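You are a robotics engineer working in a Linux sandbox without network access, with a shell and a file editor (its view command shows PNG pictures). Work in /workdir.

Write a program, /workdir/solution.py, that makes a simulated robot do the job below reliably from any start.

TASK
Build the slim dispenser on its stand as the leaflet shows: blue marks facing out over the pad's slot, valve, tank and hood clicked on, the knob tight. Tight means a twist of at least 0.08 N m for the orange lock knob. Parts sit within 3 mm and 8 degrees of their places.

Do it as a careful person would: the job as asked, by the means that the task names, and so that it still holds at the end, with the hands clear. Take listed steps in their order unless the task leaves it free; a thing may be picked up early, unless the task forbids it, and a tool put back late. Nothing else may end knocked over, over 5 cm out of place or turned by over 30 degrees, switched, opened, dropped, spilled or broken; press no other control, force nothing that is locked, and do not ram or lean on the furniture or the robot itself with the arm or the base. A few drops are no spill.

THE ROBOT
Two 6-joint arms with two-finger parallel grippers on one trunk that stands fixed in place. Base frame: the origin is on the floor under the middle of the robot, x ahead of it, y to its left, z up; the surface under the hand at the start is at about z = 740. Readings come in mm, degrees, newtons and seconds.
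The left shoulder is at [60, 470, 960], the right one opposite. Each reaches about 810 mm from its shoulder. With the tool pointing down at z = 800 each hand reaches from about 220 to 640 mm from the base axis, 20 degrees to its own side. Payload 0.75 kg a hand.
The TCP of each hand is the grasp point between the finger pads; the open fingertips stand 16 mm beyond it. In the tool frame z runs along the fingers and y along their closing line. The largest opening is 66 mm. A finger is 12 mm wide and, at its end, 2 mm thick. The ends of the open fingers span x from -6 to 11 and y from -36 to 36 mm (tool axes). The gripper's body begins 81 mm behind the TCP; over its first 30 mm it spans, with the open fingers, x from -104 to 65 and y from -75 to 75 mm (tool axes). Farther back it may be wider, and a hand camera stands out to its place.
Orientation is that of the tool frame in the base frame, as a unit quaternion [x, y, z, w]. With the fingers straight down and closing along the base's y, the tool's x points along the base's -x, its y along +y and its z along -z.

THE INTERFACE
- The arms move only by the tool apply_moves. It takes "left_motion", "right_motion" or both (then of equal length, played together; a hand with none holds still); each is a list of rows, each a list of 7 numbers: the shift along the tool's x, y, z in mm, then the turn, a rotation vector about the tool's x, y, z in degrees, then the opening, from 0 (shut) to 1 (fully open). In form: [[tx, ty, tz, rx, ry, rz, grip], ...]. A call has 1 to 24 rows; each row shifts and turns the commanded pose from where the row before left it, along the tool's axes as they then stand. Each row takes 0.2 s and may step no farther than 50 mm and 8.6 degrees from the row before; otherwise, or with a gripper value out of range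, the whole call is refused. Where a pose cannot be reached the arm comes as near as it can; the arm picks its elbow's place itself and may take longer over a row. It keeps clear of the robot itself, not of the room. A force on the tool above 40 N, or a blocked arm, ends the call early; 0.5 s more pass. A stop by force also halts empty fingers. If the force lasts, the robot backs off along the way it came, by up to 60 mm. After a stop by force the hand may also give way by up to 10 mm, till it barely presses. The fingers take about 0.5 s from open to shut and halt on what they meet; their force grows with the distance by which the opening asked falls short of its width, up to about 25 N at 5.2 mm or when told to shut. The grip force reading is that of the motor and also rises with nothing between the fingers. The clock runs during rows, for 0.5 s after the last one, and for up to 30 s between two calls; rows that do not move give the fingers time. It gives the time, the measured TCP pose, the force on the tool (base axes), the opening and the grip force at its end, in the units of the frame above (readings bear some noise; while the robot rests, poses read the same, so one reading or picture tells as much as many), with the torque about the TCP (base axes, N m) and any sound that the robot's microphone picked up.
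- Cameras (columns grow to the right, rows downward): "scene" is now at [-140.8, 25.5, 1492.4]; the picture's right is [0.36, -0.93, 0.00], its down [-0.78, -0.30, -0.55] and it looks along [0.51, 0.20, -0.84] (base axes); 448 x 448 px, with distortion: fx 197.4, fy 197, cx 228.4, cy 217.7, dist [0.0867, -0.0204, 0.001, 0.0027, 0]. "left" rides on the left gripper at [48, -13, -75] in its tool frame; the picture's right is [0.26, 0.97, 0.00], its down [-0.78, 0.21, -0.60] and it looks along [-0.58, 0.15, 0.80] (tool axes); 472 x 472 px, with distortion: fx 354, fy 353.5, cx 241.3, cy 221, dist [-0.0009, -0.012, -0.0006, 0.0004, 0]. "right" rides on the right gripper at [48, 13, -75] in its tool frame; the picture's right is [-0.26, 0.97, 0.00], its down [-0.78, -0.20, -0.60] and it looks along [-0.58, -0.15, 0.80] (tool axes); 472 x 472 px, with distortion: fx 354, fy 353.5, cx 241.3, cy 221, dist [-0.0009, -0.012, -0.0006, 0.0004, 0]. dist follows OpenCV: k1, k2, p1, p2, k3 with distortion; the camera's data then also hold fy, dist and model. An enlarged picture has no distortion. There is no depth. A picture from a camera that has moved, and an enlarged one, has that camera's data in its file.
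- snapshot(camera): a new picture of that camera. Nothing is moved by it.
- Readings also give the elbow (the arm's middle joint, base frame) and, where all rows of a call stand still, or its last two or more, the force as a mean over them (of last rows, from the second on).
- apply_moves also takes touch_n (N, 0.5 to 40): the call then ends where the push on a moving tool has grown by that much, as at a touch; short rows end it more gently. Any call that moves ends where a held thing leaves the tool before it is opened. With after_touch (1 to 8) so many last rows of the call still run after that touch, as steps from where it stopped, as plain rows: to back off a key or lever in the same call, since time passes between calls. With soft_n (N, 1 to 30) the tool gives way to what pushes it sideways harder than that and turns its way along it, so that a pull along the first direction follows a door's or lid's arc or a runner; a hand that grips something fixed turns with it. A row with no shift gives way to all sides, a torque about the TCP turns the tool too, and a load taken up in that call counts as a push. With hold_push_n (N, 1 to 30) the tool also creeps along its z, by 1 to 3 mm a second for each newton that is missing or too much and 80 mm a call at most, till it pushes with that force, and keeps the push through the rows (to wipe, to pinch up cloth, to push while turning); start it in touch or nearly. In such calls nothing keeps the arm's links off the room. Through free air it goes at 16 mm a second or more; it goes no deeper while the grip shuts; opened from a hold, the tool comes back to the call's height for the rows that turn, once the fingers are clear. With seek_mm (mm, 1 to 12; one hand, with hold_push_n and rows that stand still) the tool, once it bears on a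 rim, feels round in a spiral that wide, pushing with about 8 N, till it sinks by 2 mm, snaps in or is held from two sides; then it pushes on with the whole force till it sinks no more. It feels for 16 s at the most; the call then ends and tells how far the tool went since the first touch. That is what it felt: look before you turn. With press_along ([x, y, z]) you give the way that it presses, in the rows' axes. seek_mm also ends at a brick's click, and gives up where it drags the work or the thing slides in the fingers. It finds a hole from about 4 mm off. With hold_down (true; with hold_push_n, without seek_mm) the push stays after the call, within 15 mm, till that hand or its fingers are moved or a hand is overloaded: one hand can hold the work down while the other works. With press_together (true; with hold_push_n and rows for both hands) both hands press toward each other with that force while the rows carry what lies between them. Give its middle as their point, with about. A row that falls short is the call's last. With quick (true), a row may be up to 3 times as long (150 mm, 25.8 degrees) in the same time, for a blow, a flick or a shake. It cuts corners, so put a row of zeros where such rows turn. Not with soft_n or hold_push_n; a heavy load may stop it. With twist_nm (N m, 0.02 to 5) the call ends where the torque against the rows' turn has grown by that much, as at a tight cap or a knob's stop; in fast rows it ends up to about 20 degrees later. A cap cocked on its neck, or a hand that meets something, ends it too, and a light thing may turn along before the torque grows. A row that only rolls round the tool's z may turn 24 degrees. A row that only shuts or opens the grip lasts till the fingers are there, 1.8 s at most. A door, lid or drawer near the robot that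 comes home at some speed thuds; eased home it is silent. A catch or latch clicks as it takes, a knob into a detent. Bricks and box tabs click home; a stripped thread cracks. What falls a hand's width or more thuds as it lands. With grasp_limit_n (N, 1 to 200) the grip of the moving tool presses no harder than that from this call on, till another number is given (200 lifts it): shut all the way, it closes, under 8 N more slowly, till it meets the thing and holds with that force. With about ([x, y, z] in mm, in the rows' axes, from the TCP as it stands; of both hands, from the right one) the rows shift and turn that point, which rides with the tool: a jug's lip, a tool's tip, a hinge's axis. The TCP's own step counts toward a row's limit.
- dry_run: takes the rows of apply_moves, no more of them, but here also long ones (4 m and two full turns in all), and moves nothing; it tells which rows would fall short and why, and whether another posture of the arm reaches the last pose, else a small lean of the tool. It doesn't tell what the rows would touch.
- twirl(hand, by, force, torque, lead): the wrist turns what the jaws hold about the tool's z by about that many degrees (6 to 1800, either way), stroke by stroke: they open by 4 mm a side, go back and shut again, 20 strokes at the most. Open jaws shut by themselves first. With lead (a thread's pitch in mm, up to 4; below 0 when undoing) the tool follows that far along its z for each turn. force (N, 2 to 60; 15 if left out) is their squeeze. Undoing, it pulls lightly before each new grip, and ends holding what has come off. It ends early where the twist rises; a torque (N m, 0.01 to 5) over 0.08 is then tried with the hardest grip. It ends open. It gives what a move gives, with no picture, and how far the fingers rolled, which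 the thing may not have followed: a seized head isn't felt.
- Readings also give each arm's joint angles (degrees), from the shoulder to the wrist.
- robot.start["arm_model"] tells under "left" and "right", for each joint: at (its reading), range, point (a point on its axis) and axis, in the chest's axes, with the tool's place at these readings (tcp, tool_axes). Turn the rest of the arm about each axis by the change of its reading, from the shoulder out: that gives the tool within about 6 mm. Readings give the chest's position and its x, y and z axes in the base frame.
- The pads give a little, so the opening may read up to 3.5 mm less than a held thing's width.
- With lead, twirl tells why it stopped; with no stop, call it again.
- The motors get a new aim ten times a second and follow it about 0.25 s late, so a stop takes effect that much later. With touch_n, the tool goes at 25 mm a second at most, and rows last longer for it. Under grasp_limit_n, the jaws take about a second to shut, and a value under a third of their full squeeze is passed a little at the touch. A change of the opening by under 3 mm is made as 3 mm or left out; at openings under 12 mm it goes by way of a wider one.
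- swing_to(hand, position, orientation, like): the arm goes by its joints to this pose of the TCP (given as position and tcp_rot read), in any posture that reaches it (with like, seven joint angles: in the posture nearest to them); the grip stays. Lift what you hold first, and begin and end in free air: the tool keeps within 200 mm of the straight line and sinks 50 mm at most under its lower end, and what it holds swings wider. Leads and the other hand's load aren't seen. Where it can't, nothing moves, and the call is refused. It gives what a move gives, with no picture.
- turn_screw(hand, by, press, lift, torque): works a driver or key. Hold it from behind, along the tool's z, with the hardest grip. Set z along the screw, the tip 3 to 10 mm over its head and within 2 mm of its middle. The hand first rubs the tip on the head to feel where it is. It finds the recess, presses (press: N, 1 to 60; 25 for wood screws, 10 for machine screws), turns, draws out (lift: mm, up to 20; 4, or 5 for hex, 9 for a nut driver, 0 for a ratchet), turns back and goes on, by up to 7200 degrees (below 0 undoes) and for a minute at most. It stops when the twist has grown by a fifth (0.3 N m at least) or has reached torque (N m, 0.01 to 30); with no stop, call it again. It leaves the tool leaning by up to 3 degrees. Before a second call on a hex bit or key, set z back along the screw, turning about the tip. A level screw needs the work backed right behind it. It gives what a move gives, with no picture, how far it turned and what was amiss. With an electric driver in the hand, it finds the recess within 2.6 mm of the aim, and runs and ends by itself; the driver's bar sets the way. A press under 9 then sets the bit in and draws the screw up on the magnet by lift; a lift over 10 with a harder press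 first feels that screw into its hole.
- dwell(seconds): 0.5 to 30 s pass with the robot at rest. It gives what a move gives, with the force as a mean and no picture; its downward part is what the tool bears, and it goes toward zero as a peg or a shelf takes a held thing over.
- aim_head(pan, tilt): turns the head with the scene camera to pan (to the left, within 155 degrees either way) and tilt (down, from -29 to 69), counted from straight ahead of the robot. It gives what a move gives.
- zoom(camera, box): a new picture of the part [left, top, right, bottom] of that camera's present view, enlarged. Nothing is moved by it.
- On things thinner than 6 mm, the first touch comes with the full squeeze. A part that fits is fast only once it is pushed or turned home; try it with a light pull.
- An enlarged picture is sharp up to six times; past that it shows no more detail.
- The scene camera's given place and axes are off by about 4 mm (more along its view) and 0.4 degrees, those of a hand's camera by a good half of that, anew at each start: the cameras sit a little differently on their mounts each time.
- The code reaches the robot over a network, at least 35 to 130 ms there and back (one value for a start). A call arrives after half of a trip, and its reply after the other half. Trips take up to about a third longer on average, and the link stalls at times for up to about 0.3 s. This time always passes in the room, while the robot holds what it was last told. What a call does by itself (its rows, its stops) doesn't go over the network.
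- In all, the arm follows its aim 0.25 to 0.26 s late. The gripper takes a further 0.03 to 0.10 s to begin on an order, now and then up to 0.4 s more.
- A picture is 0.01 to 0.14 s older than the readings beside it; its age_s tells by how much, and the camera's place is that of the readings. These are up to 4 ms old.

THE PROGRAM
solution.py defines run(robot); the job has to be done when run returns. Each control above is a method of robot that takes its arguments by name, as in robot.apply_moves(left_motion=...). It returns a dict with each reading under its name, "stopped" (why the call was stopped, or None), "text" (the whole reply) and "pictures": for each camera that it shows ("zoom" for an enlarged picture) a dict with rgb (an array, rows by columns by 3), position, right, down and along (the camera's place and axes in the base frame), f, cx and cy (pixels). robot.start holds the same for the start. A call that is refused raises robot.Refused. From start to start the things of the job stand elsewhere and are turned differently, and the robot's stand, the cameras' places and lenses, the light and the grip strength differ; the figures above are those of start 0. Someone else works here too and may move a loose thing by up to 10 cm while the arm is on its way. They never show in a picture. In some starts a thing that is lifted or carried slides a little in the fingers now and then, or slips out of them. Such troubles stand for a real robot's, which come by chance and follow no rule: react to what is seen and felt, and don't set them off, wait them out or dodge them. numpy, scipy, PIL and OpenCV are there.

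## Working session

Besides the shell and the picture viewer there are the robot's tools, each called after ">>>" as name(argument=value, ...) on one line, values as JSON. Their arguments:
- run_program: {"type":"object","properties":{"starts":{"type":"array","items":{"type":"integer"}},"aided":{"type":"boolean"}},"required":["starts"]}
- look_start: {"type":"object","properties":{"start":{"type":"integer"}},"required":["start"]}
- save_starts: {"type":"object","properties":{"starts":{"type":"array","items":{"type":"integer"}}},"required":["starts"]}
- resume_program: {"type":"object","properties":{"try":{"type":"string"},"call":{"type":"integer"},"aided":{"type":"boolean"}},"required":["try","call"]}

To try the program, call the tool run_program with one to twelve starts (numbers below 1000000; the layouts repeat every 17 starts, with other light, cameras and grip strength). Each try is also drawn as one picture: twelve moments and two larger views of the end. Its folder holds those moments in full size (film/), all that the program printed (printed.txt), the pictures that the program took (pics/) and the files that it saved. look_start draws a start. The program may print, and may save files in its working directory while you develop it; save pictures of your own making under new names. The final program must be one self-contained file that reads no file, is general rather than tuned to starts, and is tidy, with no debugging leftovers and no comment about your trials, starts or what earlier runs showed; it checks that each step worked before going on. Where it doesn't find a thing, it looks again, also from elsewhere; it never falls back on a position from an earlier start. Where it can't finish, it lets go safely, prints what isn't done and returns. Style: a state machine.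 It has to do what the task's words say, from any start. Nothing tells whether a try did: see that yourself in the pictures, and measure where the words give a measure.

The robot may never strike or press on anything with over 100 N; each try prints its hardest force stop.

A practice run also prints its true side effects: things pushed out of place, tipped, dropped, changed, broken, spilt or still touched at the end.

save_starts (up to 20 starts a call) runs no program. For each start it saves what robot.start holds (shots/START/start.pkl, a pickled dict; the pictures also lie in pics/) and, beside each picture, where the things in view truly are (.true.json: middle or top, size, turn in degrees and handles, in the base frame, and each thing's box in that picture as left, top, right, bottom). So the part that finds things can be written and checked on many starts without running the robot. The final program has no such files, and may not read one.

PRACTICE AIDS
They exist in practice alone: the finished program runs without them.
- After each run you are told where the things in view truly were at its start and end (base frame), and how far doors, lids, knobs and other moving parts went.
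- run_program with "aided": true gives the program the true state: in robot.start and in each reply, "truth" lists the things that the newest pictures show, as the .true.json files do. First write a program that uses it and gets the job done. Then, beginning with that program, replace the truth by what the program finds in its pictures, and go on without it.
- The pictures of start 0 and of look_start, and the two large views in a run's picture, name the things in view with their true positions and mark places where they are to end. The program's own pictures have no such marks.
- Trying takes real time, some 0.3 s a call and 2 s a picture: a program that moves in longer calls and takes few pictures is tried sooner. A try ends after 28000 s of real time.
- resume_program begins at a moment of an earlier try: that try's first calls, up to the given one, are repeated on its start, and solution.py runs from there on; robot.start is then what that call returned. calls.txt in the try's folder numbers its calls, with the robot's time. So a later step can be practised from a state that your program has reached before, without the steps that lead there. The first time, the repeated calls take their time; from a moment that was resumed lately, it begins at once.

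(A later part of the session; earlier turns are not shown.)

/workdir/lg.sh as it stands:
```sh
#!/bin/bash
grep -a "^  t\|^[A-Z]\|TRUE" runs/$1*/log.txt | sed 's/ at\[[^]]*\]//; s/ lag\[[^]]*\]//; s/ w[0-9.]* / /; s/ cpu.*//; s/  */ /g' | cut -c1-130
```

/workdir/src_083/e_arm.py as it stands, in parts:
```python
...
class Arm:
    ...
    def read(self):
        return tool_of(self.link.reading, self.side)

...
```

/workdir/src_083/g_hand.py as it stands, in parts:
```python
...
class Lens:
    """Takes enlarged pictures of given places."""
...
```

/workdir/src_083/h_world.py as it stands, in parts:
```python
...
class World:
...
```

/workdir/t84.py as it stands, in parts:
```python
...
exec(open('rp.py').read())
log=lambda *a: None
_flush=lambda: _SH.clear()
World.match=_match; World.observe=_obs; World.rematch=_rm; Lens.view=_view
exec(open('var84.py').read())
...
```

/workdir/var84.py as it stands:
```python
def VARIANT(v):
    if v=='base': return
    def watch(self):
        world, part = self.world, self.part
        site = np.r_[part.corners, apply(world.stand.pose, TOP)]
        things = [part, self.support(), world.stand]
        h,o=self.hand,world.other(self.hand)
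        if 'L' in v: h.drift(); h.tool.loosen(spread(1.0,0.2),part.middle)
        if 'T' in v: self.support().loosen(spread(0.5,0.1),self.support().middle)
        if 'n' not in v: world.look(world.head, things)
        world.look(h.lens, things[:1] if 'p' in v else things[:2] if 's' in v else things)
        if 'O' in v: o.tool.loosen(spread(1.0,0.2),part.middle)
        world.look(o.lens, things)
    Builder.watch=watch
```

```bash
cd /workdir && grep -a "^  t\|^[A-Z]\|TRUE\|SLID" runs/085*/log.txt | sed 's/ at\[[^]]*\]//; s/ lag\[[^]]*\]//; s/ w[0-9.]* / /; s/ cpu.*//; s/  */ /g' | cut -c1-130 | head -120
```

```text
RESUMED align
ALIGN hood left 56.3 19 2.4 seat
 TRUE valve(519, -11, 832, 0) body(520, -10, 852, 0, -89) hood(519, -14, 980, 2, -89) knob(513, 100, 747, 0, 19)
 TRUE hood(520, -14, 980, 2, -89)
 t589 l4 F[ 2.5 -5.2 -0.3] HOOD -0.81 1.21 36.41 0.33 tilt[-3.9 4.7]
 TRUE hood(520, -7, 971, 5, -89)
 t592 l3 F[ 0.9 -1. 1. ] HOOD -0.78 3.94 29.52 1.00 tilt[-4.5 6.2]
 TRUE hood(519, -3, 962, 6, -88)
 t594 l2 F[-1.8 3.1 0.3] HOOD -1.16 3.38 23.73 0.58 tilt[-4.1 5.2]
 TRUE hood(519, -4, 957, 5, -88)
 t596 l2 F[0.2 0.3 1.1] HOOD -0.98 1.96 18.74 -0.03 tilt[-3.9 4.8]
 TRUE hood(519, -6, 953, 5, -89)
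 t598 l2 F[ 0.3 -0.8 1.9] HOOD -2.37 4.11 11.61 -0.22 tilt[-3.9 4.7]
 TRUE hood(518, -4, 946, 5, -89)
 t600 l1 F[-1.8 4.7 -0.4] HOOD -1.60 3.60 9.83 0.07 tilt[-3.9 4.2]
 t601 l1 F[-2.5 4.5 0.1] HOOD -2.18 2.01 10.52 0.04 tilt[-3.9 4.2]
HOOK
 t602 l1 F[-2.9 4.8 1. ] HOOD -2.22 1.91 7.50 0.02 tilt[-3.8 4. ]
 t602 l2 F[-2.4 6.5 -0.1] HOOD -0.52 -1.47 7.75 -0.19 tilt[-3.9 4. ]
 t604 l2 F[-1.4 3.7 0.8] heard: pop HOOD -0.25 -1.83 5.13 -0.18 tilt[-3.8 4. ]
 t604 l1 F[-3.3 5. 1.5] HOOD 0.05 -2.10 4.24 -0.27 tilt[-3.8 4. ]
 t605 l1 F[-4. 6.3 3.6] HOOD 0.46 -2.61 4.79 -0.42 tilt[-4. 4.]
 t606 l3 F[-0.9 2.5 0.9] heard: snap HOOD -0.73 -0.70 2.69 -0.17 tilt[-0.4 -0.2]
INSERT hood [1. 2.7 0.4] 2
 t607 l1 F[-2.2 5. 2.5] HOOD -0.37 -0.84 2.59 -0.18 tilt[-0.3 -0.2]
 t608 l1 F[-2.1 4.1 2.7] HOOD -0.37 -0.83 2.49 -0.18 tilt[-0.3 -0.2]
 t609 l4 F[ 0. -1.2 7.5] HOOD -0.23 -0.64 2.28 -0.04 tilt[-0.4 0. ]
 TRUE hood(520, -10, 937, 1, -89)
 TRUE hood(520, -10, 936, 1, -89)
IN 0 2
 t612 l4 F[ 2.4 -3.5 0.6] HOOD -0.33 1.05 1.71 -0.75 tilt[-0.4 0.1]
 t613 l4 F[-0.6 1.5 -2.2] HOOD -0.77 0.73 9.59 -1.04 tilt[ 0.4 -1.3]
ALIGN hood left 56.3 19 2.4 seat
 TRUE hood(520, -11, 945, 3, -89)
 TRUE hood(520, -11, 945, 2, -89)
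 t616 l4 F[ 2.9 -5.1 -1.1] HOOD -0.49 3.42 16.05 0.33 tilt[-3.9 4.3]
 TRUE hood(519, -6, 951, 5, -88)
 t618 l1 F[ 2.5 -5.1 -0.7] HOOD -3.73 3.38 14.41 0.34 tilt[-4. 4.4]
 TRUE hood(516, -7, 949, 5, -88)
 t620 l1 F[ 1.7 -3.6 0. ] HOOD -3.83 2.87 13.23 0.24 tilt[-4.2 4.6]
 t620 l1 F[-2.4 4.8 0. ] HOOD -3.55 1.91 12.34 0.08 tilt[-4.1 4.7]
 t621 l1 F[-2. 4.3 0.4] HOOD -1.58 1.44 12.67 0.10 tilt[-4.2 4.8]
 t622 l1 F[-2.4 3.7 -0.3] HOOD -1.32 2.09 12.33 0.32 tilt[-4.2 4.5]
HOOK
 t623 l2 F[ 1.2 -1.3 1. ] HOOD -1.04 1.38 10.26 0.56 tilt[-4.5 5.5]
 t624 l1 F[ 2.4 -3.2 4.5] HOOD -1.02 1.62 10.39 0.22 tilt[-5.2 5. ]
 t624 l1 F[ 1.7 -3.6 5.4] HOOD -0.95 1.93 10.70 0.37 tilt[-5.4 5.2]
 t625 l2 F[-3.5 5.3 5. ] HOOD -0.78 1.99 10.54 0.72 tilt[-5.4 5. ]
 t626 l1 F[-3.6 6.4 7.6] HOOD 0.25 0.18 10.75 0.68 tilt[-5.4 5. ]
 t627 l1 F[-3.4 6.9 7.5] HOOD 0.64 -0.30 10.77 0.69 tilt[-5.5 5. ]
 t628 l4 F[-1.8 5.5 1. ] HOOD -2.37 -0.84 6.72 -0.24 tilt[-0.3 -0.2]
INSERT hood [2.5 6.7 0.4] 2
 t629 l1 F[-2.5 5. -0.1] HOOD -0.92 -0.56 6.93 -0.20 tilt[-0.2 -0.3]
 t630 l1 F[-3.1 5.6 1.1] HOOD -0.32 -0.44 6.23 -0.20 tilt[-0.2 -0.3]
 t631 l1 F[-4.3 5.7 2.9] HOOD 0.14 -0.54 6.15 -0.25 tilt[-0.3 -0.2]
 t632 l4 F[ 1.6 -3.9 9.8] HOOD 0.12 -0.08 5.87 -0.31 tilt[-0.4 -0.5]
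 TRUE hood(520, -13, 941, 1, -89)
 t635 l4 F[ 1.6 -2.5 -0.5] HOOD 0.06 -0.90 5.67 -0.44 tilt[-0.7 -1. ]
 t636 l2 F[ 2. -4.7 -1.3] HOOD -0.61 -0.20 11.05 -0.38 tilt[-0.4 -1.1]
ALIGN hood left 56.3 19 2.4 seat
 TRUE hood(520, -12, 946, 1, -89)
 TRUE hood(519, -12, 946, 1, -89)
 t638 l4 F[ 2.3 -4.5 -1.6] HOOD 0.32 0.89 17.97 -0.18 tilt[3.8 4.5]
 TRUE hood(522, -9, 953, 6, -88)
 t641 l2 F[ 1.6 -3.6 0.2] HOOD 1.32 2.32 15.77 0.15 tilt[3.7 5.5]
 TRUE hood(523, -8, 951, 7, -88)
 t643 l1 F[0.1 0. 0.1] HOOD 2.55 2.40 15.89 0.21 tilt[3.5 6. ]
HOOK
 t644 l3 F[ 0. -1.8 1.5] HOOD 3.04 3.31 6.50 0.12 tilt[3.1 6.3]
 t645 l2 F[-2.4 5.8 1.9] HOOD 3.74 4.01 6.14 0.95 tilt[3. 5.6]
 t646 l2 F[-3.4 7.3 4.1] HOOD 3.92 2.68 6.49 1.27 tilt[2.8 5.7]
 t647 l4 F[-1.3 4.2 1.8] HOOD 2.39 2.30 6.42 0.31 tilt[-0.6 0.1]
INSERT hood [3.3 6.4 0.7] 2
 t648 l1 F[-2.5 5.6 2.4] HOOD 2.33 2.28 6.51 0.43 tilt[-0.7 -0.1]
 t649 l1 F[-1.3 4.2 3.1] HOOD 2.29 2.03 6.56 0.82 tilt[-0.8 -0.1]
 t650 l4 F[-0.6 -0.2 8.2] HOOD 2.29 2.18 6.37 0.80 tilt[-0.8 0.1]
 TRUE hood(522, -10, 941, 0, -88)
 t653 l4 F[ 1.3 -2.9 -0.4] HOOD 2.68 2.64 5.34 0.64 tilt[ 0.3 -0.1]
 t654 l2 F[-1.2 3.2 -1.8] HOOD 0.75 1.58 8.88 0.84 tilt[ 0.6 -0.7]
ALIGN hood left 56.3 19 2.4 seat
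 TRUE hood(520, -11, 945, 1, -88)
 t656 l3 F[-2.4 4.1 0.2] HOOD -0.08 -0.41 16.06 0.02 tilt[-3.8 -5. ]
 TRUE hood(518, -15, 952, 6, -88)
 t658 l1 F[-2.3 4.5 0.6] HOOD -1.26 -1.46 13.46 -0.11 tilt[-3.8 -5.2]
 TRUE hood(518, -16, 949, 7, -88)
 TRUE hood(517, -16, 948, 7, -88)
 t660 l1 F[-2.4 6.4 0.4] HOOD -2.24 -2.45 11.46 -0.10 tilt[-3.8 -5.3]
HOOK
 t661 l1 F[-1.8 4.6 0.8] HOOD -2.76 -2.64 8.34 -0.07 tilt[-3.8 -5.3]
 t662 l1 F[ 1.1 -0.1 0.8] HOOD -2.44 -2.63 8.16 0.08 tilt[-4.2 -4.5]
 t663 l2 F[ 2.9 -5.6 -2.2] HOOD -0.83 -0.75 7.08 -0.75 tilt[-3.8 -5.7]
 t664 l2 F[ 2.3 -4.5 -1.2] HOOD -0.34 -0.40 6.56 -0.66 tilt[-3.8 -5.4]
 t665 l4 F[ 2.5 -5.6 -1.7] HOOD -0.99 -1.81 5.30 -0.06 tilt[-0.5 -0.2]
INSERT hood [2.1 5.3 0.5] 2
 t666 l1 F[ 2.8 -6.3 -0.8] HOOD -0.84 -0.21 5.41 -0.13 tilt[-0.2 0.1]
 t666 l1 F[ 1.5 -2.9 -0.3] HOOD 0.42 0.32 6.15 -0.14 tilt[-0.4 0.8]
 t668 l4 F[ 1. -1.9 8.6] HOOD 0.87 0.86 5.95 -0.18 tilt[-0.3 0.7]
 TRUE hood(521, -11, 942, 1, -89)
 t671 l4 F[ 0.2 0. -0.4] HOOD 0.89 0.85 6.01 -0.52 tilt[-0.9 0.5]
 t672 l2 F[ 1.2 1.7 -1. ] HOOD 0.00 0.36 8.14 -0.34 tilt[-0.6 0.1]
ALIGN hood left 56.3 19 2.4 seat
 TRUE hood(520, -12, 944, 0, -89)
 t674 l4 F[-3. 5.7 0. ] HOOD 0.88 -2.69 15.89 0.32 tilt[ 3.7 -4.8]
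 TRUE hood(522, -16, 951, 6, -88)
 t676 l1 F[-2.3 5.1 0.9] HOOD 2.44 -3.00 13.53 0.51 tilt[ 3.7 -4.8]
 TRUE hood(524, -16, 948, 6, -88)
HOOK
 t678 l2 F[ 1.1 -1.5 1.7] HOOD 2.86 -2.63 9.80 0.59 tilt[ 3.7 -4.2]
 t679 l1 F[-0.4 -1.1 1. ] HOOD 2.84 -2.66 8.70 0.54 tilt[ 3.5 -4.1]
 t680 l1 F[-0.3 -2. 1. ] HOOD 3.02 -2.58 8.60 0.61 tilt[ 3.4 -4.2]
 t681 l2 F[ 3.9 -6.5 -0.9] heard: pop HOOD -0.00 1.77 6.09 1.03 tilt[ 4. -5.1]
 t682 l1 F[ 3.2 -6. 1.3] HOOD -0.03 1.62 6.12 0.92 tilt[ 3.7 -4.9]
 t683 l4 F[ 1.8 -4.4 -2.3] heard: snap HOOD 2.07 0.17 7.23 0.26 tilt[-0.1 0.2]
INSERT hood [2.1 7.2 0.3] 2
 t684 l1 F[ 3.3 -5.2 -1.4] HOOD 1.31 -0.10 6.22 0.31 tilt[-0.2 0.3]
 t685 l1 F[ 2.6 -5.9 0.1] HOOD 1.29 -0.01 6.25 0.28 tilt[-0.5 0.4]
 t685 l1 F[ 4.1 -6.2 -0.3] HOOD 1.01 0.16 6.06 0.34 tilt[-0.8 0.5]
 t687 l4 F[-1.2 -0.2 9.9] HOOD 0.61 0.47 6.22 0.08 tilt[-0.9 0.3]
 TRUE hood(520, -12, 941, 1, -88)
 t690 l4 F[ 0.3 0.3 -1.2] HOOD 0.64 0.26 5.47 -0.01 tilt[-0.2 -0.4]
```

```bash
cd /workdir && grep -av "^  t" runs/085*/log.txt | sed 's/ p=[0-9.]*//; s/  */ /g; s/ cpu.*//' | cut -c1-175 | sed -n '36,110p'
```

```text
 10 None hood seat[-1.7 3.2 23.8] [-5.1 -4.2 0.8] inhand[0. 0.4 0.2] [0.3 0.3 0.1]
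 10 None tank seat[-0.4 -0.1 0.1] [ 0. -0. 0.4]
 11 True hood s=0.82 v=0.92 d=[ 0. 0.1 -0. -0. -0. -0. ] seat[-1.7 3.2 23.8] [-5.1 -4.2 0.7] inhand[0. 0.4 0.2] [0.3 0.3 0.1]
 11 True tank s=0.46 v=0.21 d=[-0.1 -0.7 0.6 0. 0.1 -0.1] seat[-0.5 -0.1 0.1] [ 0. -0. 0.4]
 11 None stand 
 12 True tank s=0.64 v=0.35 d=[ 0.2 0.1 -0.2 -0. -0. 0.1] seat[-0.4 -0.1 0.1] [ 0. -0. 0.4]
 12 True hood s=0.65 v=0.69 d=[-0. -0.4 0.2 -0.3 0.4 0.2] seat[-1.5 3.7 23.2] [-5.2 -4.1 0.8] inhand[0. 0.4 0.2] [0.3 0.3 0.1]
 12 None stand 
 TRUE hood(519, -6, 953, 5, -89)
 13 None stand 
 13 None hood seat[-1.5 1.8 18.9] [-4.8 -4. 0.2] inhand[0. 0.4 0.2] [0.3 0.3 0.1]
 13 None tank seat[-0.4 -0.1 0.1] [ 0. -0. 0.4]
 14 True tank s=0.52 v=0.29 d=[-0.4 -0.7 0.2 -0.1 0.1 0.2] seat[-0.5 -0.1 0.1] [ 0. -0. 0.4]
 14 True hood s=0.80 v=0.91 d=[ 0.1 0.1 0. -0.1 0. 0.1] seat[-1.4 2.1 18.7] [-4.7 -4. 0.1] inhand[0. 0.4 0.2] [0.3 0.3 0.1]
 14 None stand 
 15 True tank s=0.71 v=0.30 d=[-0.1 0.7 -0.2 0.1 -0.1 0.1] seat[-0.5 -0.1 0.1] [ 0. -0. 0.4]
 15 True hood s=0.63 v=0.70 d=[-0.2 -0.2 0.3 -0.4 0.4 0.2] seat[-1.5 2.1 18.7] [-4.8 -3.9 0.2] inhand[0. 0.4 0.3] [0.3 0.3 0. ]
 15 None stand 
 TRUE hood(518, -4, 946, 5, -89)
 16 None hood seat[-2.9 3.9 11.7] [-4.7 -4. -0. ] inhand[0. 0.4 0.3] [0.3 0.3 0. ]
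 16 None tank seat[-0.4 -0.1 0.1] [ 0. -0. 0.4]
 16 None stand 
 17 True tank s=0.68 v=0.36 d=[-0.1 0. 0.3 -0.9 0.1 0.2] seat[-0.5 -0.1 0.1] [ 0. -0. 0.4]
 17 True hood s=0.79 v=0.92 d=[ 0.1 0.1 -0. -0. 0. 0.1] seat[-2.9 3.6 11.6] [-4.4 -4.1 -0. ] inhand[-0. 0.5 0.3] [ 0.2 0.3 -0.1]
 17 None stand 
 18 True hood s=0.66 v=0.70 d=[-0.1 -0. 0.6 -0.3 0.4 0.3] seat[-2.9 3.8 11.7] [-4.5 -4. 0.1] inhand[-0. 0.5 0.3] [ 0.1 0.3 -0.1]
 18 True tank s=0.65 v=0.26 d=[ 0. 0.4 -0.1 0.2 -0.2 -0. ] seat[-0.5 -0.1 0.1] [ 0. -0. 0.4]
 18 None stand 
HOOK
INSERT hood [1. 2.7 0.4] 2
 TRUE hood(520, -10, 937, 1, -89)
 19 True hood s=0.79 v=0.92 d=[0.2 0. 0.1 0.1 0.1 0. ] seat[-0.6 -0.7 2.5] [ 0.1 -0.3 0.4] inhand[-0.2 0.6 0.4] [0. 0.5 0. ]
 20 None hood seat[-0.6 -0.7 2.5] [ 0.1 -0.3 0.4] inhand[-0.2 0.6 0.4] [0. 0.5 0. ]
 20 None stand 
 20 None tank seat[-0.5 -0.1 0.1] [ 0. -0. 0.4]
 TRUE hood(520, -10, 936, 1, -89)
 21 True tank s=0.61 v=0.26 d=[ 1.1 -2.8 0.3 0.3 0.3 0.4] seat[-0.1 -0.8 0.2] [0.1 0. 0.4]
 21 True hood s=0.79 v=0.92 d=[ 0.1 -0.1 0.1 -0. -0.1 -0.1] seat[-1.1 1.3 2.2] [ 0.2 -0.3 0.2] inhand[-0.2 0.5 0.5] [0.1 0.4 0. ]
 21 None stand 
 22 True hood s=0.65 v=0.77 d=[-0.1 -2.2 0. -0.7 -0.3 -0.4] seat[-1. 0.3 1.8] [-0.1 -0.4 -0.1] inhand[-0.2 0.3 0.5] [ 0.4 0.3 -0. ]
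 22 True tank s=0.79 v=0.08 d=[-0.7 0.9 0.3 -0.4 0. 0.2] seat[-0.2 -0.8 0.2] [ 0.1 -0. 0.5]
 22 None stand 
IN 0 2
ALIGN hood left 56.3 19 2.4 seat
 TRUE hood(520, -11, 945, 3, -89)
 23 None stand s=0.33 v=0.07 d=[ 0.2 0. 0.1 -0. 0. 0. ] 
 23 None hood seat[-1.1 -0.3 9.8] [ 1.4 0.3 -0.6] inhand[-0.2 0.1 0.7] [0.5 0.3 0. ]
 23 None tank seat[-0.2 -0.8 0.2] [ 0.1 -0. 0.5]
 24 True tank s=0.63 v=0.32 d=[-0.4 -0.6 -0.8 -0.6 -0.2 0.2] seat[-0.2 -0.9 0.1] [ 0. -0.1 0.5]
 24 True hood s=0.75 v=0.92 d=[-0.2 -0.1 0.1 0.2 0. 0.3] seat[-1. -0.3 10.4] [ 1.6 0.4 -0.5] inhand[-0.2 0.1 0.6] [ 0.4 0.4 -0. ]
 24 None stand 
 TRUE hood(520, -11, 945, 2, -89)
 25 True hood s=0.67 v=0.64 d=[ 0.6 0.1 -0. -0.4 0.3 0.2] seat[-0.6 -0.2 10.3] [ 1.5 0.5 -0.5] inhand[-0.1 0.1 0.6] [ 0.4 0.5 -0.1]
 25 True tank s=0.76 v=0.14 d=[-0.3 0.3 0.1 -0.2 0.1 0.1] seat[-0.3 -0.9 0.2] [-0. -0. 0.5]
 25 None stand 
 TRUE hood(519, -6, 951, 5, -88)
 26 None hood seat[-0.9 2.6 16.2] [-4.3 -4. 0.7] inhand[-0.1 0.1 0.7] [ 0.4 0.5 -0.1]
 26 None tank seat[-0.3 -0.9 0.2] [-0. -0. 0.5]
 26 None stand 
 27 True tank s=0.76 v=0.30 d=[-0.2 -1.5 -0.2 -0.1 0.3 0.5] seat[-0.3 -0.9 0.2] [-0. -0. 0.5]
 27 True hood s=0.78 v=0.92 d=[-0.2 0.3 0. 0.1 -0. -0. ] seat[-1.2 3.9 16.3] [-4.1 -4. 0.6] inhand[-0.1 0.2 0.6] [ 0.4 0.6 -0.1]
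 27 None stand 
 28 True tank s=0.69 v=0.30 d=[ 0.2 0.9 -0.1 0.1 -0.2 -0.1] seat[-0.2 -0.8 0.2] [ 0. -0.1 0.5]
 28 True hood s=0.60 v=0.73 d=[ 0.3 -0.5 -0.9 -0.1 0. 0.5] seat[-1. 3.7 15.8] [-4.1 -3.9 0.7] inhand[0. 0.1 0.7] [ 0.3 0.6 -0.1]
 28 None stand 
 TRUE hood(516, -7, 949, 5, -88)
 29 None hood seat[-4.1 2.5 14.5] [-4.4 -4. 0.7] inhand[0. 0.1 0.7] [ 0.3 0.6 -0.1]
 29 None tank seat[-0.2 -0.8 0.1] [-0. -0.1 0.5]
 29 None stand 
 30 True tank s=0.82 v=0.35 d=[-0.3 -0.7 -0.3 -0.2 0.2 0.3] seat[-0.2 -0.8 0.1] [-0. -0.1 0.5]
 30 True hood s=0.79 v=0.94 d=[-0.3 -0.1 0.1 0.1 -0. 0.1] seat[-4.1 2.9 14.6] [-4.3 -4. 0.7] inhand[0. 0.1 0.6] [ 0.3 0.7 -0.1]
 30 None stand 
 31 True tank s=0.70 v=0.28 d=[ 0.1 0.7 -0. 0.1 -0.1 -0.1] seat[-0.2 -0.8 0.1] [-0. -0.1 0.5]
 31 True hood s=0.61 v=0.73 d=[ 0.3 -0.3 -0.7 -0.2 -0. 0.5] seat[-4. 2.7 14.3] [-4.3 -4. 0.8] inhand[0.1 0.1 0.7] [ 0.3 0.7 -0.1]
 31 None stand 
```

```bash
cd /workdir && cat runs/083_start166/pics/300_*.json | tr -d ' \n' | cut -c1-600; echo; grep -n "^class View" -A45 src/c_vision.py | head -70; grep -n "^class Fit" -A62 src/c_vision.py
```

```text
32:class View:
33-    """One picture without distortion; `frame.pose` tells where its camera is."""
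34-
35-    def __init__(self, picture, frame=None):
36-        self.rgb = np.ascontiguousarray(picture['rgb'])
37-        self.f, self.centre = float(picture['f']), np.array([picture['cx'], picture['cy']], float)
38-        self.size = np.array(self.rgb.shape[1::-1])
39-        self.frame = frame or Fixed(camera_of(picture))
40-        self.soft = cv2.GaussianBlur(self.rgb.astype(np.float32), (0, 0), 0.8)
41-        self.hsv = cv2.cvtColor(self.soft / 255, cv2.COLOR_RGB2HSV)
42-        self.hsv[..., 0] = wrap(self.hsv[..., 0] - 120) + 120
43-        self.maps = {}
44-
45-    @property
46-    def camera(self):
47-        return self.frame.pose
48-
49-    @property
50-    def eye(self):
51-        return self.camera[:3, 3]
52-
53-    def project(self, points):
54-        local = apply(inv(self.camera), points)
55-        depth = np.maximum(local[..., 2], 1.0)
56-        return self.centre + self.f * local[..., :2] / depth[..., None], depth
57-
58-    def ray(self, uv):
59-        aside = (np.asarray(uv) - self.centre) / self.f
60-        ray = aside @ self.camera[:3, :2].T + self.camera[:3, 2]
61-        return ray / np.linalg.norm(ray, axis=-1, keepdims=True)
62-
63-    def at_height(self, uv, z):
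64-        ray = self.ray(uv)
65-        return self.eye + ray * (z - self.eye[2]) / np.minimum(ray[..., 2:], -0.01)
66-
67-    def within(self, uv, margin=3):
68-        return ((uv > margin) & (uv < self.size - 1 - margin)).all(-1)
69-
70-    def paint(self, name):
71-        if name not in self.maps:
72-            self.maps[name] = agreement(self.hsv, name)
73-        return self.maps[name]
74-
75-    def colours(self, uv):
76-        u, v = uv.round().astype(int).T
77-        return self.hsv[v, u]
205:class Fit:
206-    """A shape's pose fitted to the edges in a view, starting at T. `cover` is the covariance of its change from
207-    the prior pose. `weight` and `pull` hold what the picture alone says, as a quadratic about the result."""
208-
209-    def __init__(self, view, shape, T, cover, prior=None, blockers=(), reaches=(10, 6, 4, 2)):
210-        prior = T if prior is None else prior
211-        stiffness = np.linalg.inv(cover + np.eye(6) * 1e-6)
212-        self.pose, self.score, self.likeness, self.share_seen = T, 0.0, 0.0, 0.0
213-        self.edges = self.paint = 0.0
214-        per_mm = view.f / view.project(apply(T, shape.middle))[1]
215-        for i, reach in enumerate(reaches):
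216-            if i % 2 == 0:
217-                trace = Trace(view, shape, T, blockers)
218-            if len(trace.points) < 12:
219-                return
220-            trace.place(T)
221-            trace.search(reach)
222-            for scale in (0.8, 0.6, 0.4, 0.4):
223-                points = apply(T, trace.points)
224-                errors, weights = trace.errors(points, max(reach * scale, 0.25 * per_mm, 1.0))
225-                J = trace.slopes(points, apply(T, shape.middle))
226-                weights = weights / ((0.6 * reach) ** 2 + (0.3 * per_mm) ** 2)
227-                self.weight, pull = J.T @ (J * weights[:, None]), J.T @ (errors * weights)
228-                step = np.linalg.solve(stiffness + self.weight, pull - stiffness @ change(shape, prior, T))
229-                T, self.pull = changed(shape, T, step), pull - self.weight @ step
230-        self.pose, self.share_seen = T, trace.share_seen
231-        self.edges = float(trace.errors(apply(T, trace.points), max(2.0, 0.45 * per_mm))[1].mean())
232-        spots, paints = painted(view, shape, T, blockers)
233-        inside = view.within(spots, 0)
234-        colours, paints = view.colours(spots[inside]), paints[inside]
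235-        strict, self.paint = (sum(agreement(colours[paints == paint], paint, slack).sum() for paint in set(paints))
236-                              / max(len(paints), 1) for slack in (0.0, 1.0))
237-        self.score = self.edges * min(1.0, strict + 0.2)
238-        self.likeness = self.edges * min(1.0, self.paint + 0.4)
239-
240-
241-def slide(view, shape, T, reach_mm, blockers=(), count=3):
242-    """Slides the shape's edges and paints over the picture. Returns the best scores, each with the ray on which
243-    the shape's middle then lies."""
244-    uv, depth = view.project(apply(T, shape.middle))
245-    reach = int(min(reach_mm * view.f / depth / SHRINK, 60)) + 1
246-    trace = Trace(view, shape, T, blockers, 6.0, -reach * SHRINK // 2)
247-    spots, paints = painted(view, shape, T, blockers, 50)
248-    if len(trace.points) < 10 or not len(spots):
249-        return []
250-    ways = np.round(np.arctan2(trace.across[:, 1], trace.across[:, 0]) / np.pi * 8).astype(int) % 8
251-    score = np.zeros((2 * reach + 1,) * 2, np.float32)
252-    for places, names, weight in ((trace.uv, ways, 1.0), (spots, paints, 0.5)):
253-        corners = np.round(np.clip(places + 0.5, -300, view.size + 300) / SHRINK - 0.5).astype(int) + 200 - reach
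254-        for (u, v), name in zip(corners, names):
255-            score += view.coarse(name)[v:v + 2 * reach + 1, u:u + 2 * reach + 1] * (weight / len(names))
256-    found = []
257-    for _ in range(count):
258-        v, u = np.unravel_index(score.argmax(), score.shape)
259-        found.append((float(score[v, u]) * trace.share_seen ** 0.3, view.ray(uv + (np.array([u, v]) - reach) * SHRINK)))
260-        score[max(v - 3, 0):v + 4, max(u - 3, 0):u + 4] = -1
261-    return found
262-
263-
264-def blobs(view, paint, size, height, allowed, blockers, count):
265-    """Places at that height where a patch of the paint, about that many mm across, stands out."""
266-    depth = np.linalg.norm(view.at_height(view.size / 2, height) - view.eye)
267-    sigma = 0.3 * size * view.f / depth / SHRINKcat: 'runs/083_start166/pics/300_*.json': No such file or directory
```

```bash
cd /workdir && f=$(ls runs/083_start166/pics/*_zoom.json | sed -n 200p); cat $f | tr -d ' \n' | cut -c1-600; echo; cat > t85.py <<'EOF'
import sys
src=open('t84.py').read().replace("log=lambda *a: None","").replace("World.match=_match; World.observe=_obs; World.rematch=_rm; Lens.view=_view","").replace("_flush=lambda: _SH.clear()","_flush=lambda: _SH.clear()").replace("most=9","most=3")
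exec(src)
EOF
python t85.py base 083_start166 2>&1 | grep -v stand | cut -c1-150 | head -24;  n=$(grep -n "^ALIGN hood" runs/083_start166/log.txt | head -1 | cut -d: -f1); sed -n "$n,+34p" runs/083_start166/log.txt | grep -v "stand" | cut -c1-150
```

```text
{"position":[486.8,303.0,826.9],"right":[0.9163,0.3644,-0.1661],"down":[0.1748,0.0092,0.9845],"along":[0.3602,-0.9312,-0.0553],"f":477.0,"cx":328.8,"cy":300.7,"age_s":0.045}

      1 True tank s=0.80 p=0.84 v=0.56 d=[ 0.  -0.2 -0.   0.  -0.1 -0.2]  seat[-0.3  0.2 -0.2] [0.1 0.  0.1]
      1 None hood  seat[ 1.2 -0.  44.8] [-1.6  0.8 -1.1] inhand[-0.  -0.8  1.5] [2.4 0.4 0.3]
      2 True hood s=0.63 p=1.00 v=0.99 d=[ 0.1 -0.  -0.   0.   0.  -0. ]  seat[ 1.2 -0.  44.8] [-1.6  0.8 -1.1] inhand[-0.  -0.8  1.6] [2.4 0.4 0.3]
      2 None tank s=0.24 p=0.00 v=0.05 d=[ 1.2 -0.5 -0.4 -0.1 -0.1  0. ]  seat[-0.4  0.2 -0.2] [0.1 0.  0.1]
      3 True tank s=0.77 p=0.96 v=0.54 d=[ 2.   1.1  1.3 -0.1 -0.1 -0.1]  seat[-0.4  0.2 -0.2] [0.1 0.  0. ]
      3 True hood s=0.82 p=1.00 v=0.36 d=[ 0.3 -0.  -0.8  0.8  0.1  0.3]  seat[ 1.2  0.4 44.3] [-1.1  0.9 -0.9] inhand[-0.  -0.8  1.6] [2.3 0.4 0.3]
      4 True tank s=0.80 p=0.76 v=0.50 d=[-0.  -0.2 -0.1  0.  -0.1 -0.2]  seat[-0.5  0.1 -0.3] [ 0.1  0.  -0. ]
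      4 None hood  seat[ 0.9 -0.1 37.3] [-0.1 -0.2 -0.1] inhand[-0.  -0.8  1.6] [2.3 0.4 0.3]
      5 True hood s=0.64 p=1.00 v=0.99 d=[ 0.  -0.  -0.   0.   0.1 -0. ]  seat[ 0.9 -0.1 37.3] [-0.1 -0.2 -0.1] inhand[-0.  -0.8  1.6] [2.3 0.4 0.3]
      5 None tank s=0.24 p=0.00 v=0.05 d=[-0.3  0.7  0.4 -0.   0.1 -0. ]  seat[-0.5  0.1 -0.3] [ 0.1  0.  -0. ]
      6 True tank s=0.76 p=0.90 v=0.48 d=[-0.4  0.7 -0.5 -0.   0.  -0.1]  seat[-0.5  0.1 -0.3] [ 0.  0. -0.]
      6 True hood s=0.77 p=1.00 v=0.38 d=[ 0.3 -0.2 -1.6  0.4 -0.2  0.4]  seat[ 1.1 -0.3 36.6] [ 0.1 -0.2  0.1] inhand[-0.  -0.8  1.6] [2.3 0.4 0.3]
      7 True tank s=0.84 p=0.88 v=0.32 d=[-0.  -0.1 -0.1  0.1  0.  -0.1]  seat[-0.5  0.  -0.3] [ 0.  0. -0.]
      7 None hood  seat[-1.1 -1.1 22. ] [ 0.7 -0.1  0.1] inhand[-0.  -0.8  1.6] [2.3 0.4 0.3]
      8 True hood s=0.61 p=1.00 v=0.98 d=[ 0.  -0.  -0.  -0.  -0.1 -0.1]  seat[-1.1 -1.1 22. ] [ 0.7 -0.1  0.1] inhand[-0.  -0.8  1.6] [2.3 0.4 0.3]
      8 True tank s=0.49 p=1.00 v=0.07 d=[ 1.3  1.1  1.2 -0.3  0.8  0.1]  seat[-0.5  0.  -0.3] [ 0. -0. -0.]
      9 True tank s=0.78 p=0.94 v=0.40 d=[-0.5  0.5 -1.  -0.2 -0.2  0.2]  seat[-0.4  0.  -0.3] [ 0. -0. -0.]
      9 True hood s=0.79 p=1.00 v=0.40 d=[ 1.4  0.6 -0.7  0.5 -0.4  0.6]  seat[-0.9 -2.9 19.2] [ 1. -0.  0.] inhand[-0.2 -0.8  1.7] [2.3 0.4 0.3]
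start166 1 [ 0.6 -2.2 -2.6  0.1] sd [0. 0. 0. 0.]
base RMS [0.58, 2.18, 2.6, 0.06]
ALIGN hood right 56.6 35 0.1 seat cpu166 #535
   TRUE  hood(472, -60, 979, 2, 89)
      187 True tank s=0.80 p=0.84 v=0.56 d=[ 0.  -0.2 -0.   0.  -0.1 -0.2]  seat[-0.3  0.2 -0.2] [0.1 0.  0.1]
      187 None hood  seat[ 1.2 -0.  44.8] [-1.6  0.8 -1.1] inhand[-0.  -0.8  1.5] [2.4 0.4 0.3]
      188 True hood s=0.63 p=1.00 v=0.99 d=[ 0.1 -0.  -0.   0.   0.  -0. ]  seat[ 1.2 -0.  44.8] [-1.6  0.8 -1.1] inhand[-0.  -0.8  1.6] [2.4 0.4 0.3]
      188 None tank s=0.24 p=0.00 v=0.05 d=[ 1.2 -0.5 -0.4 -0.1 -0.1  0. ]  seat[-0.4  0.2 -0.2] [0.1 0.  0.1]
      189 True tank s=0.77 p=0.96 v=0.54 d=[ 2.   1.1  1.3 -0.1 -0.1 -0.1]  seat[-0.4  0.2 -0.2] [0.1 0.  0. ]
      189 True hood s=0.82 p=1.00 v=0.36 d=[ 0.3 -0.  -0.8  0.8  0.1  0.3]  seat[ 1.2  0.4 44.3] [-1.1  0.9 -0.9] inhand[-0.  -0.8  1.6] [2.3 0.4 0.3]
  t641 r2 at[461.6 -55.8 978.5] lag[-1.8 -0.6 12.3  1.3 -0.8 -0.4] F[ 2.2  4.4 -1. ] w55.1    HOOD 1.30 0.32 37.62 -0.04
   TRUE  hood(471, -60, 972, 1, 90)
      190 True tank s=0.80 p=0.76 v=0.51 d=[-0.  -0.2 -0.1  0.  -0.1 -0.2]  seat[-0.5  0.1 -0.3] [ 0.1  0.  -0. ]
      190 None hood  seat[ 0.9  0.3 37.4] [-0.2 -0.1 -0. ] inhand[-0.  -0.8  1.6] [2.3 0.4 0.3]
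      191 True hood s=0.64 p=1.00 v=0.99 d=[ 0.  -0.  -0.   0.   0.1 -0. ]  seat[ 0.9  0.3 37.4] [-0.2 -0.1 -0. ] inhand[-0.  -0.8  1.6] [2.3 0.4 0.3]
      191 None tank s=0.26 p=0.00 v=0.05 d=[ 0.5  0.9 -0.1  0.2  0.1 -0. ]  seat[-0.5  0.1 -0.3] [ 0.1  0.  -0. ]
      192 True tank s=0.75 p=0.99 v=0.44 d=[-0.6 -2.3  1.3 -0.2 -0.1 -0.3]  seat[-0.5  0.1 -0.3] [ 0.1  0.  -0. ]
      192 True hood s=0.79 p=1.00 v=0.36 d=[-0.1 -1.6 -0.1  0.5 -0.2  0.2]  seat[ 0.7  0.  37.4] [ 0.  -0.1  0.1] inhand[-0.  -0.8  1.5] [2.3 0.4 0.3]
  t644 r4 at[459.3 -57.2 963.7] lag[-0.   0.1  8.   0.7 -1.  -0.4] F[3.1 4.5 0.9] w55.1    HOOD -1.14 -1.01 22.90 0.10
   TRUE  hood(469, -61, 957, 0, 90)
      193 True tank s=0.84 p=0.88 v=0.32 d=[-0.  -0.1 -0.1  0.   0.  -0.1]  seat[-0.5  0.1 -0.3] [ 0.1  0.  -0. ]
      193 None hood  seat[-1.6 -1.1 22.6] [0.6 0.  0.1] inhand[-0.  -0.8  1.5] [2.3 0.4 0.3]
      194 True hood s=0.61 p=1.00 v=0.98 d=[ 0.  -0.  -0.  -0.  -0.1 -0.1]  seat[-1.6 -1.1 22.6] [0.6 0.  0.1] inhand[-0.  -0.8  1.6] [2.3 0.4 0.3]
      194 None tank s=0.43 p=1.00 v=0.07 d=[ 1.3  0.8  1.1 -0.2  0.8  0.1]  seat[-0.5  0.1 -0.3] [ 0.1  0.  -0. ]
      195 True tank s=0.79 p=0.96 v=0.40 d=[-0.3 -0.1  0.2 -0.1  0.  -0.1]  seat[-0.5  0.1 -0.3] [ 0.1  0.  -0. ]
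      195 True hood s=0.82 p=1.00 v=0.39 d=[ 0.8 -0.5 -1.   0.6 -0.2  0.5]  seat[-1.1 -1.2 22. ] [ 0.9 -0.1  0.3] inhand[-0.  -0.8  1.6] [2.3 0.4 0.3]
  t647 r2 at[460.1 -56.6 958.5] lag[-0.3  0.3 -1.2 -0.1 -0.4 -0.2] F[1.3 0.4 1.5] w55.1    HOOD 0.54 -0.17 17.19 0.25
   TRUE  hood(470, -60, 952, 1, 90)
```

```bash
cd /workdir && ls && wc -l src/* && cat mk.sh && diff -r src src_083 | head -150
```

```text
__pycache__
a1.txt
a2.txt
ck
colours.pkl
dev.py
e1.py
ed.py
ex1.py
ex2.py
ex3.py
ex4.py
ex5.py
ex6.py
exlib.py
hook.py
hp.py
hs.py
kn.sh
lg.sh
lib0.py
m_finger.py
m_finger2.py
m_pad.py
m_parts.py
m_stand.py
mc1.txt
mc2.txt
mk.sh
mont.py
off.py
pics
pk.py
plot.py
probe.py
ps.py
pset.py
pz.py
rp.py
runs
shots
sm.sh
solution.py
src
src_042
src_058
src_063
src_065
src_066
src_068
src_070
src_072
src_082
src_083
st.sh
start0
surv.py
t.py
t2.py
t20.py
t21.py
t22.py
t23.py
t24.py
t25.py
t26.py
t27.py
t28.py
t29.py
t3.py
t30.py
t31.py
t32.py
t33.py
t34.py
t35.py
t36.py
t37.py
t38.py
t39.py
t4.py
t40.py
t41.py
t42.py
t43.py
t44.py
t45.py
t46.py
t47.py
t48.py
t49.py
t5.py
t50.py
t51.py
t52.py
t53.py
t54.py
t55.py
t56.py
t57.py
t58.py
t59.py
t6.py
t60.py
t61.py
t62.py
t63.py
t64.py
t65.py
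t66.py
t67.py
t68.py
t7.py
t70.py
t71.py
t72.py
t73.py
t74.py
t75.py
t8.py
t80.py
t81.py
t83.py
t84.py
t85.py
t9.py
tw.py
var84.py
vs.py
x1.py
x2.py
x3.py
x4.py
x5.py
x6.py
x7.py
x8.py
   235 src/a_geom.py
   180 src/b_things.py
   347 src/c_vision.py
    71 src/d_kin.py
   166 src/e_arm.py
   153 src/f_belief.py
   225 src/g_hand.py
   382 src/h_world.py
   315 src/i_plan.py
   592 src/k_build.py
  2666 total
#!/bin/bash
# mk.sh [extra files]: builds solution.py with the development hook
cat src/*.py hook.py "$@" > solution.py && python -m py_compile solution.py
diff -r src/k_build.py src_083/k_build.py
17d16
< CANTS = [pose((2.2 * x, 2.2 * y, 0), turn((-4.6 * y, 3.8 * x, 0))) for x, y in product((-1, 1), repeat=2)]     # a corner down and out
31d29
<         self.cant = np.eye(4)
243c241
<         return dither @ goal @ self.cant @ inv(self.part.local)
---
>         return dither @ goal @ inv(self.part.local)
265c263
<         self.move, self.cant = move, np.eye(4)
---
>         self.move = move
317c315
<         """Brings the part down to just over the rim, in line with it. The hood is held aslant and a little aside."""
---
>         """Brings the part down to just over the rim, in line with it. The hood has next to no play."""
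319,323c317
<         rim = RIM[name] + 3 * (name == 'hood')
<         if name == 'hood':
<             self.cant = np.eye(4)
<             strains = [hand.strain(self.placing(rim) @ self.part.local @ cant @ inv(self.part.local)) for cant in CANTS]
<             self.cant = CANTS[np.argsort(strains)[self.pecks % max(np.isfinite(strains).sum(), 1)]]
---
>         rim = RIM[name]
344,359c338
<         self.link.catches, self.lowest = min(self.link.catches, self.due_catches() - (name in CLICKS)), RIM[name]
<         return self.hook if name == 'hood' else self.insert
< 
<     def hook(self):
<         """The hood has less play than the arm has error. So its low corner goes down beside the step of the tank and is
<         drawn against it, which brings the two in line; then the hood is lowered and levelled."""
<         hand, hover = self.hand, RIM['hood'] + 1.5
<         hand.arm.touching = True
<         for _ in range(3):
<             if self.miss(hover)[2] > 0.7:
<                 hand.creep(self.placing(hover), self.foot())
<         self.cant = pose(-1.4 * self.cant[:3, 3]) @ self.cant
<         hand.creep(self.placing(min(self.miss()[2], hover)), self.foot())
<         hand.descend(self.placing(4), self.foot(), hover + 2)
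<         self.cant = np.eye(4)
<         hand.glide(self.placing(max(self.miss()[2] - 2.5, PROUD['hood'])), 6)
---
>         self.link.catches, self.lowest = min(self.link.catches, self.due_catches() - (name in CLICKS)), rim
```

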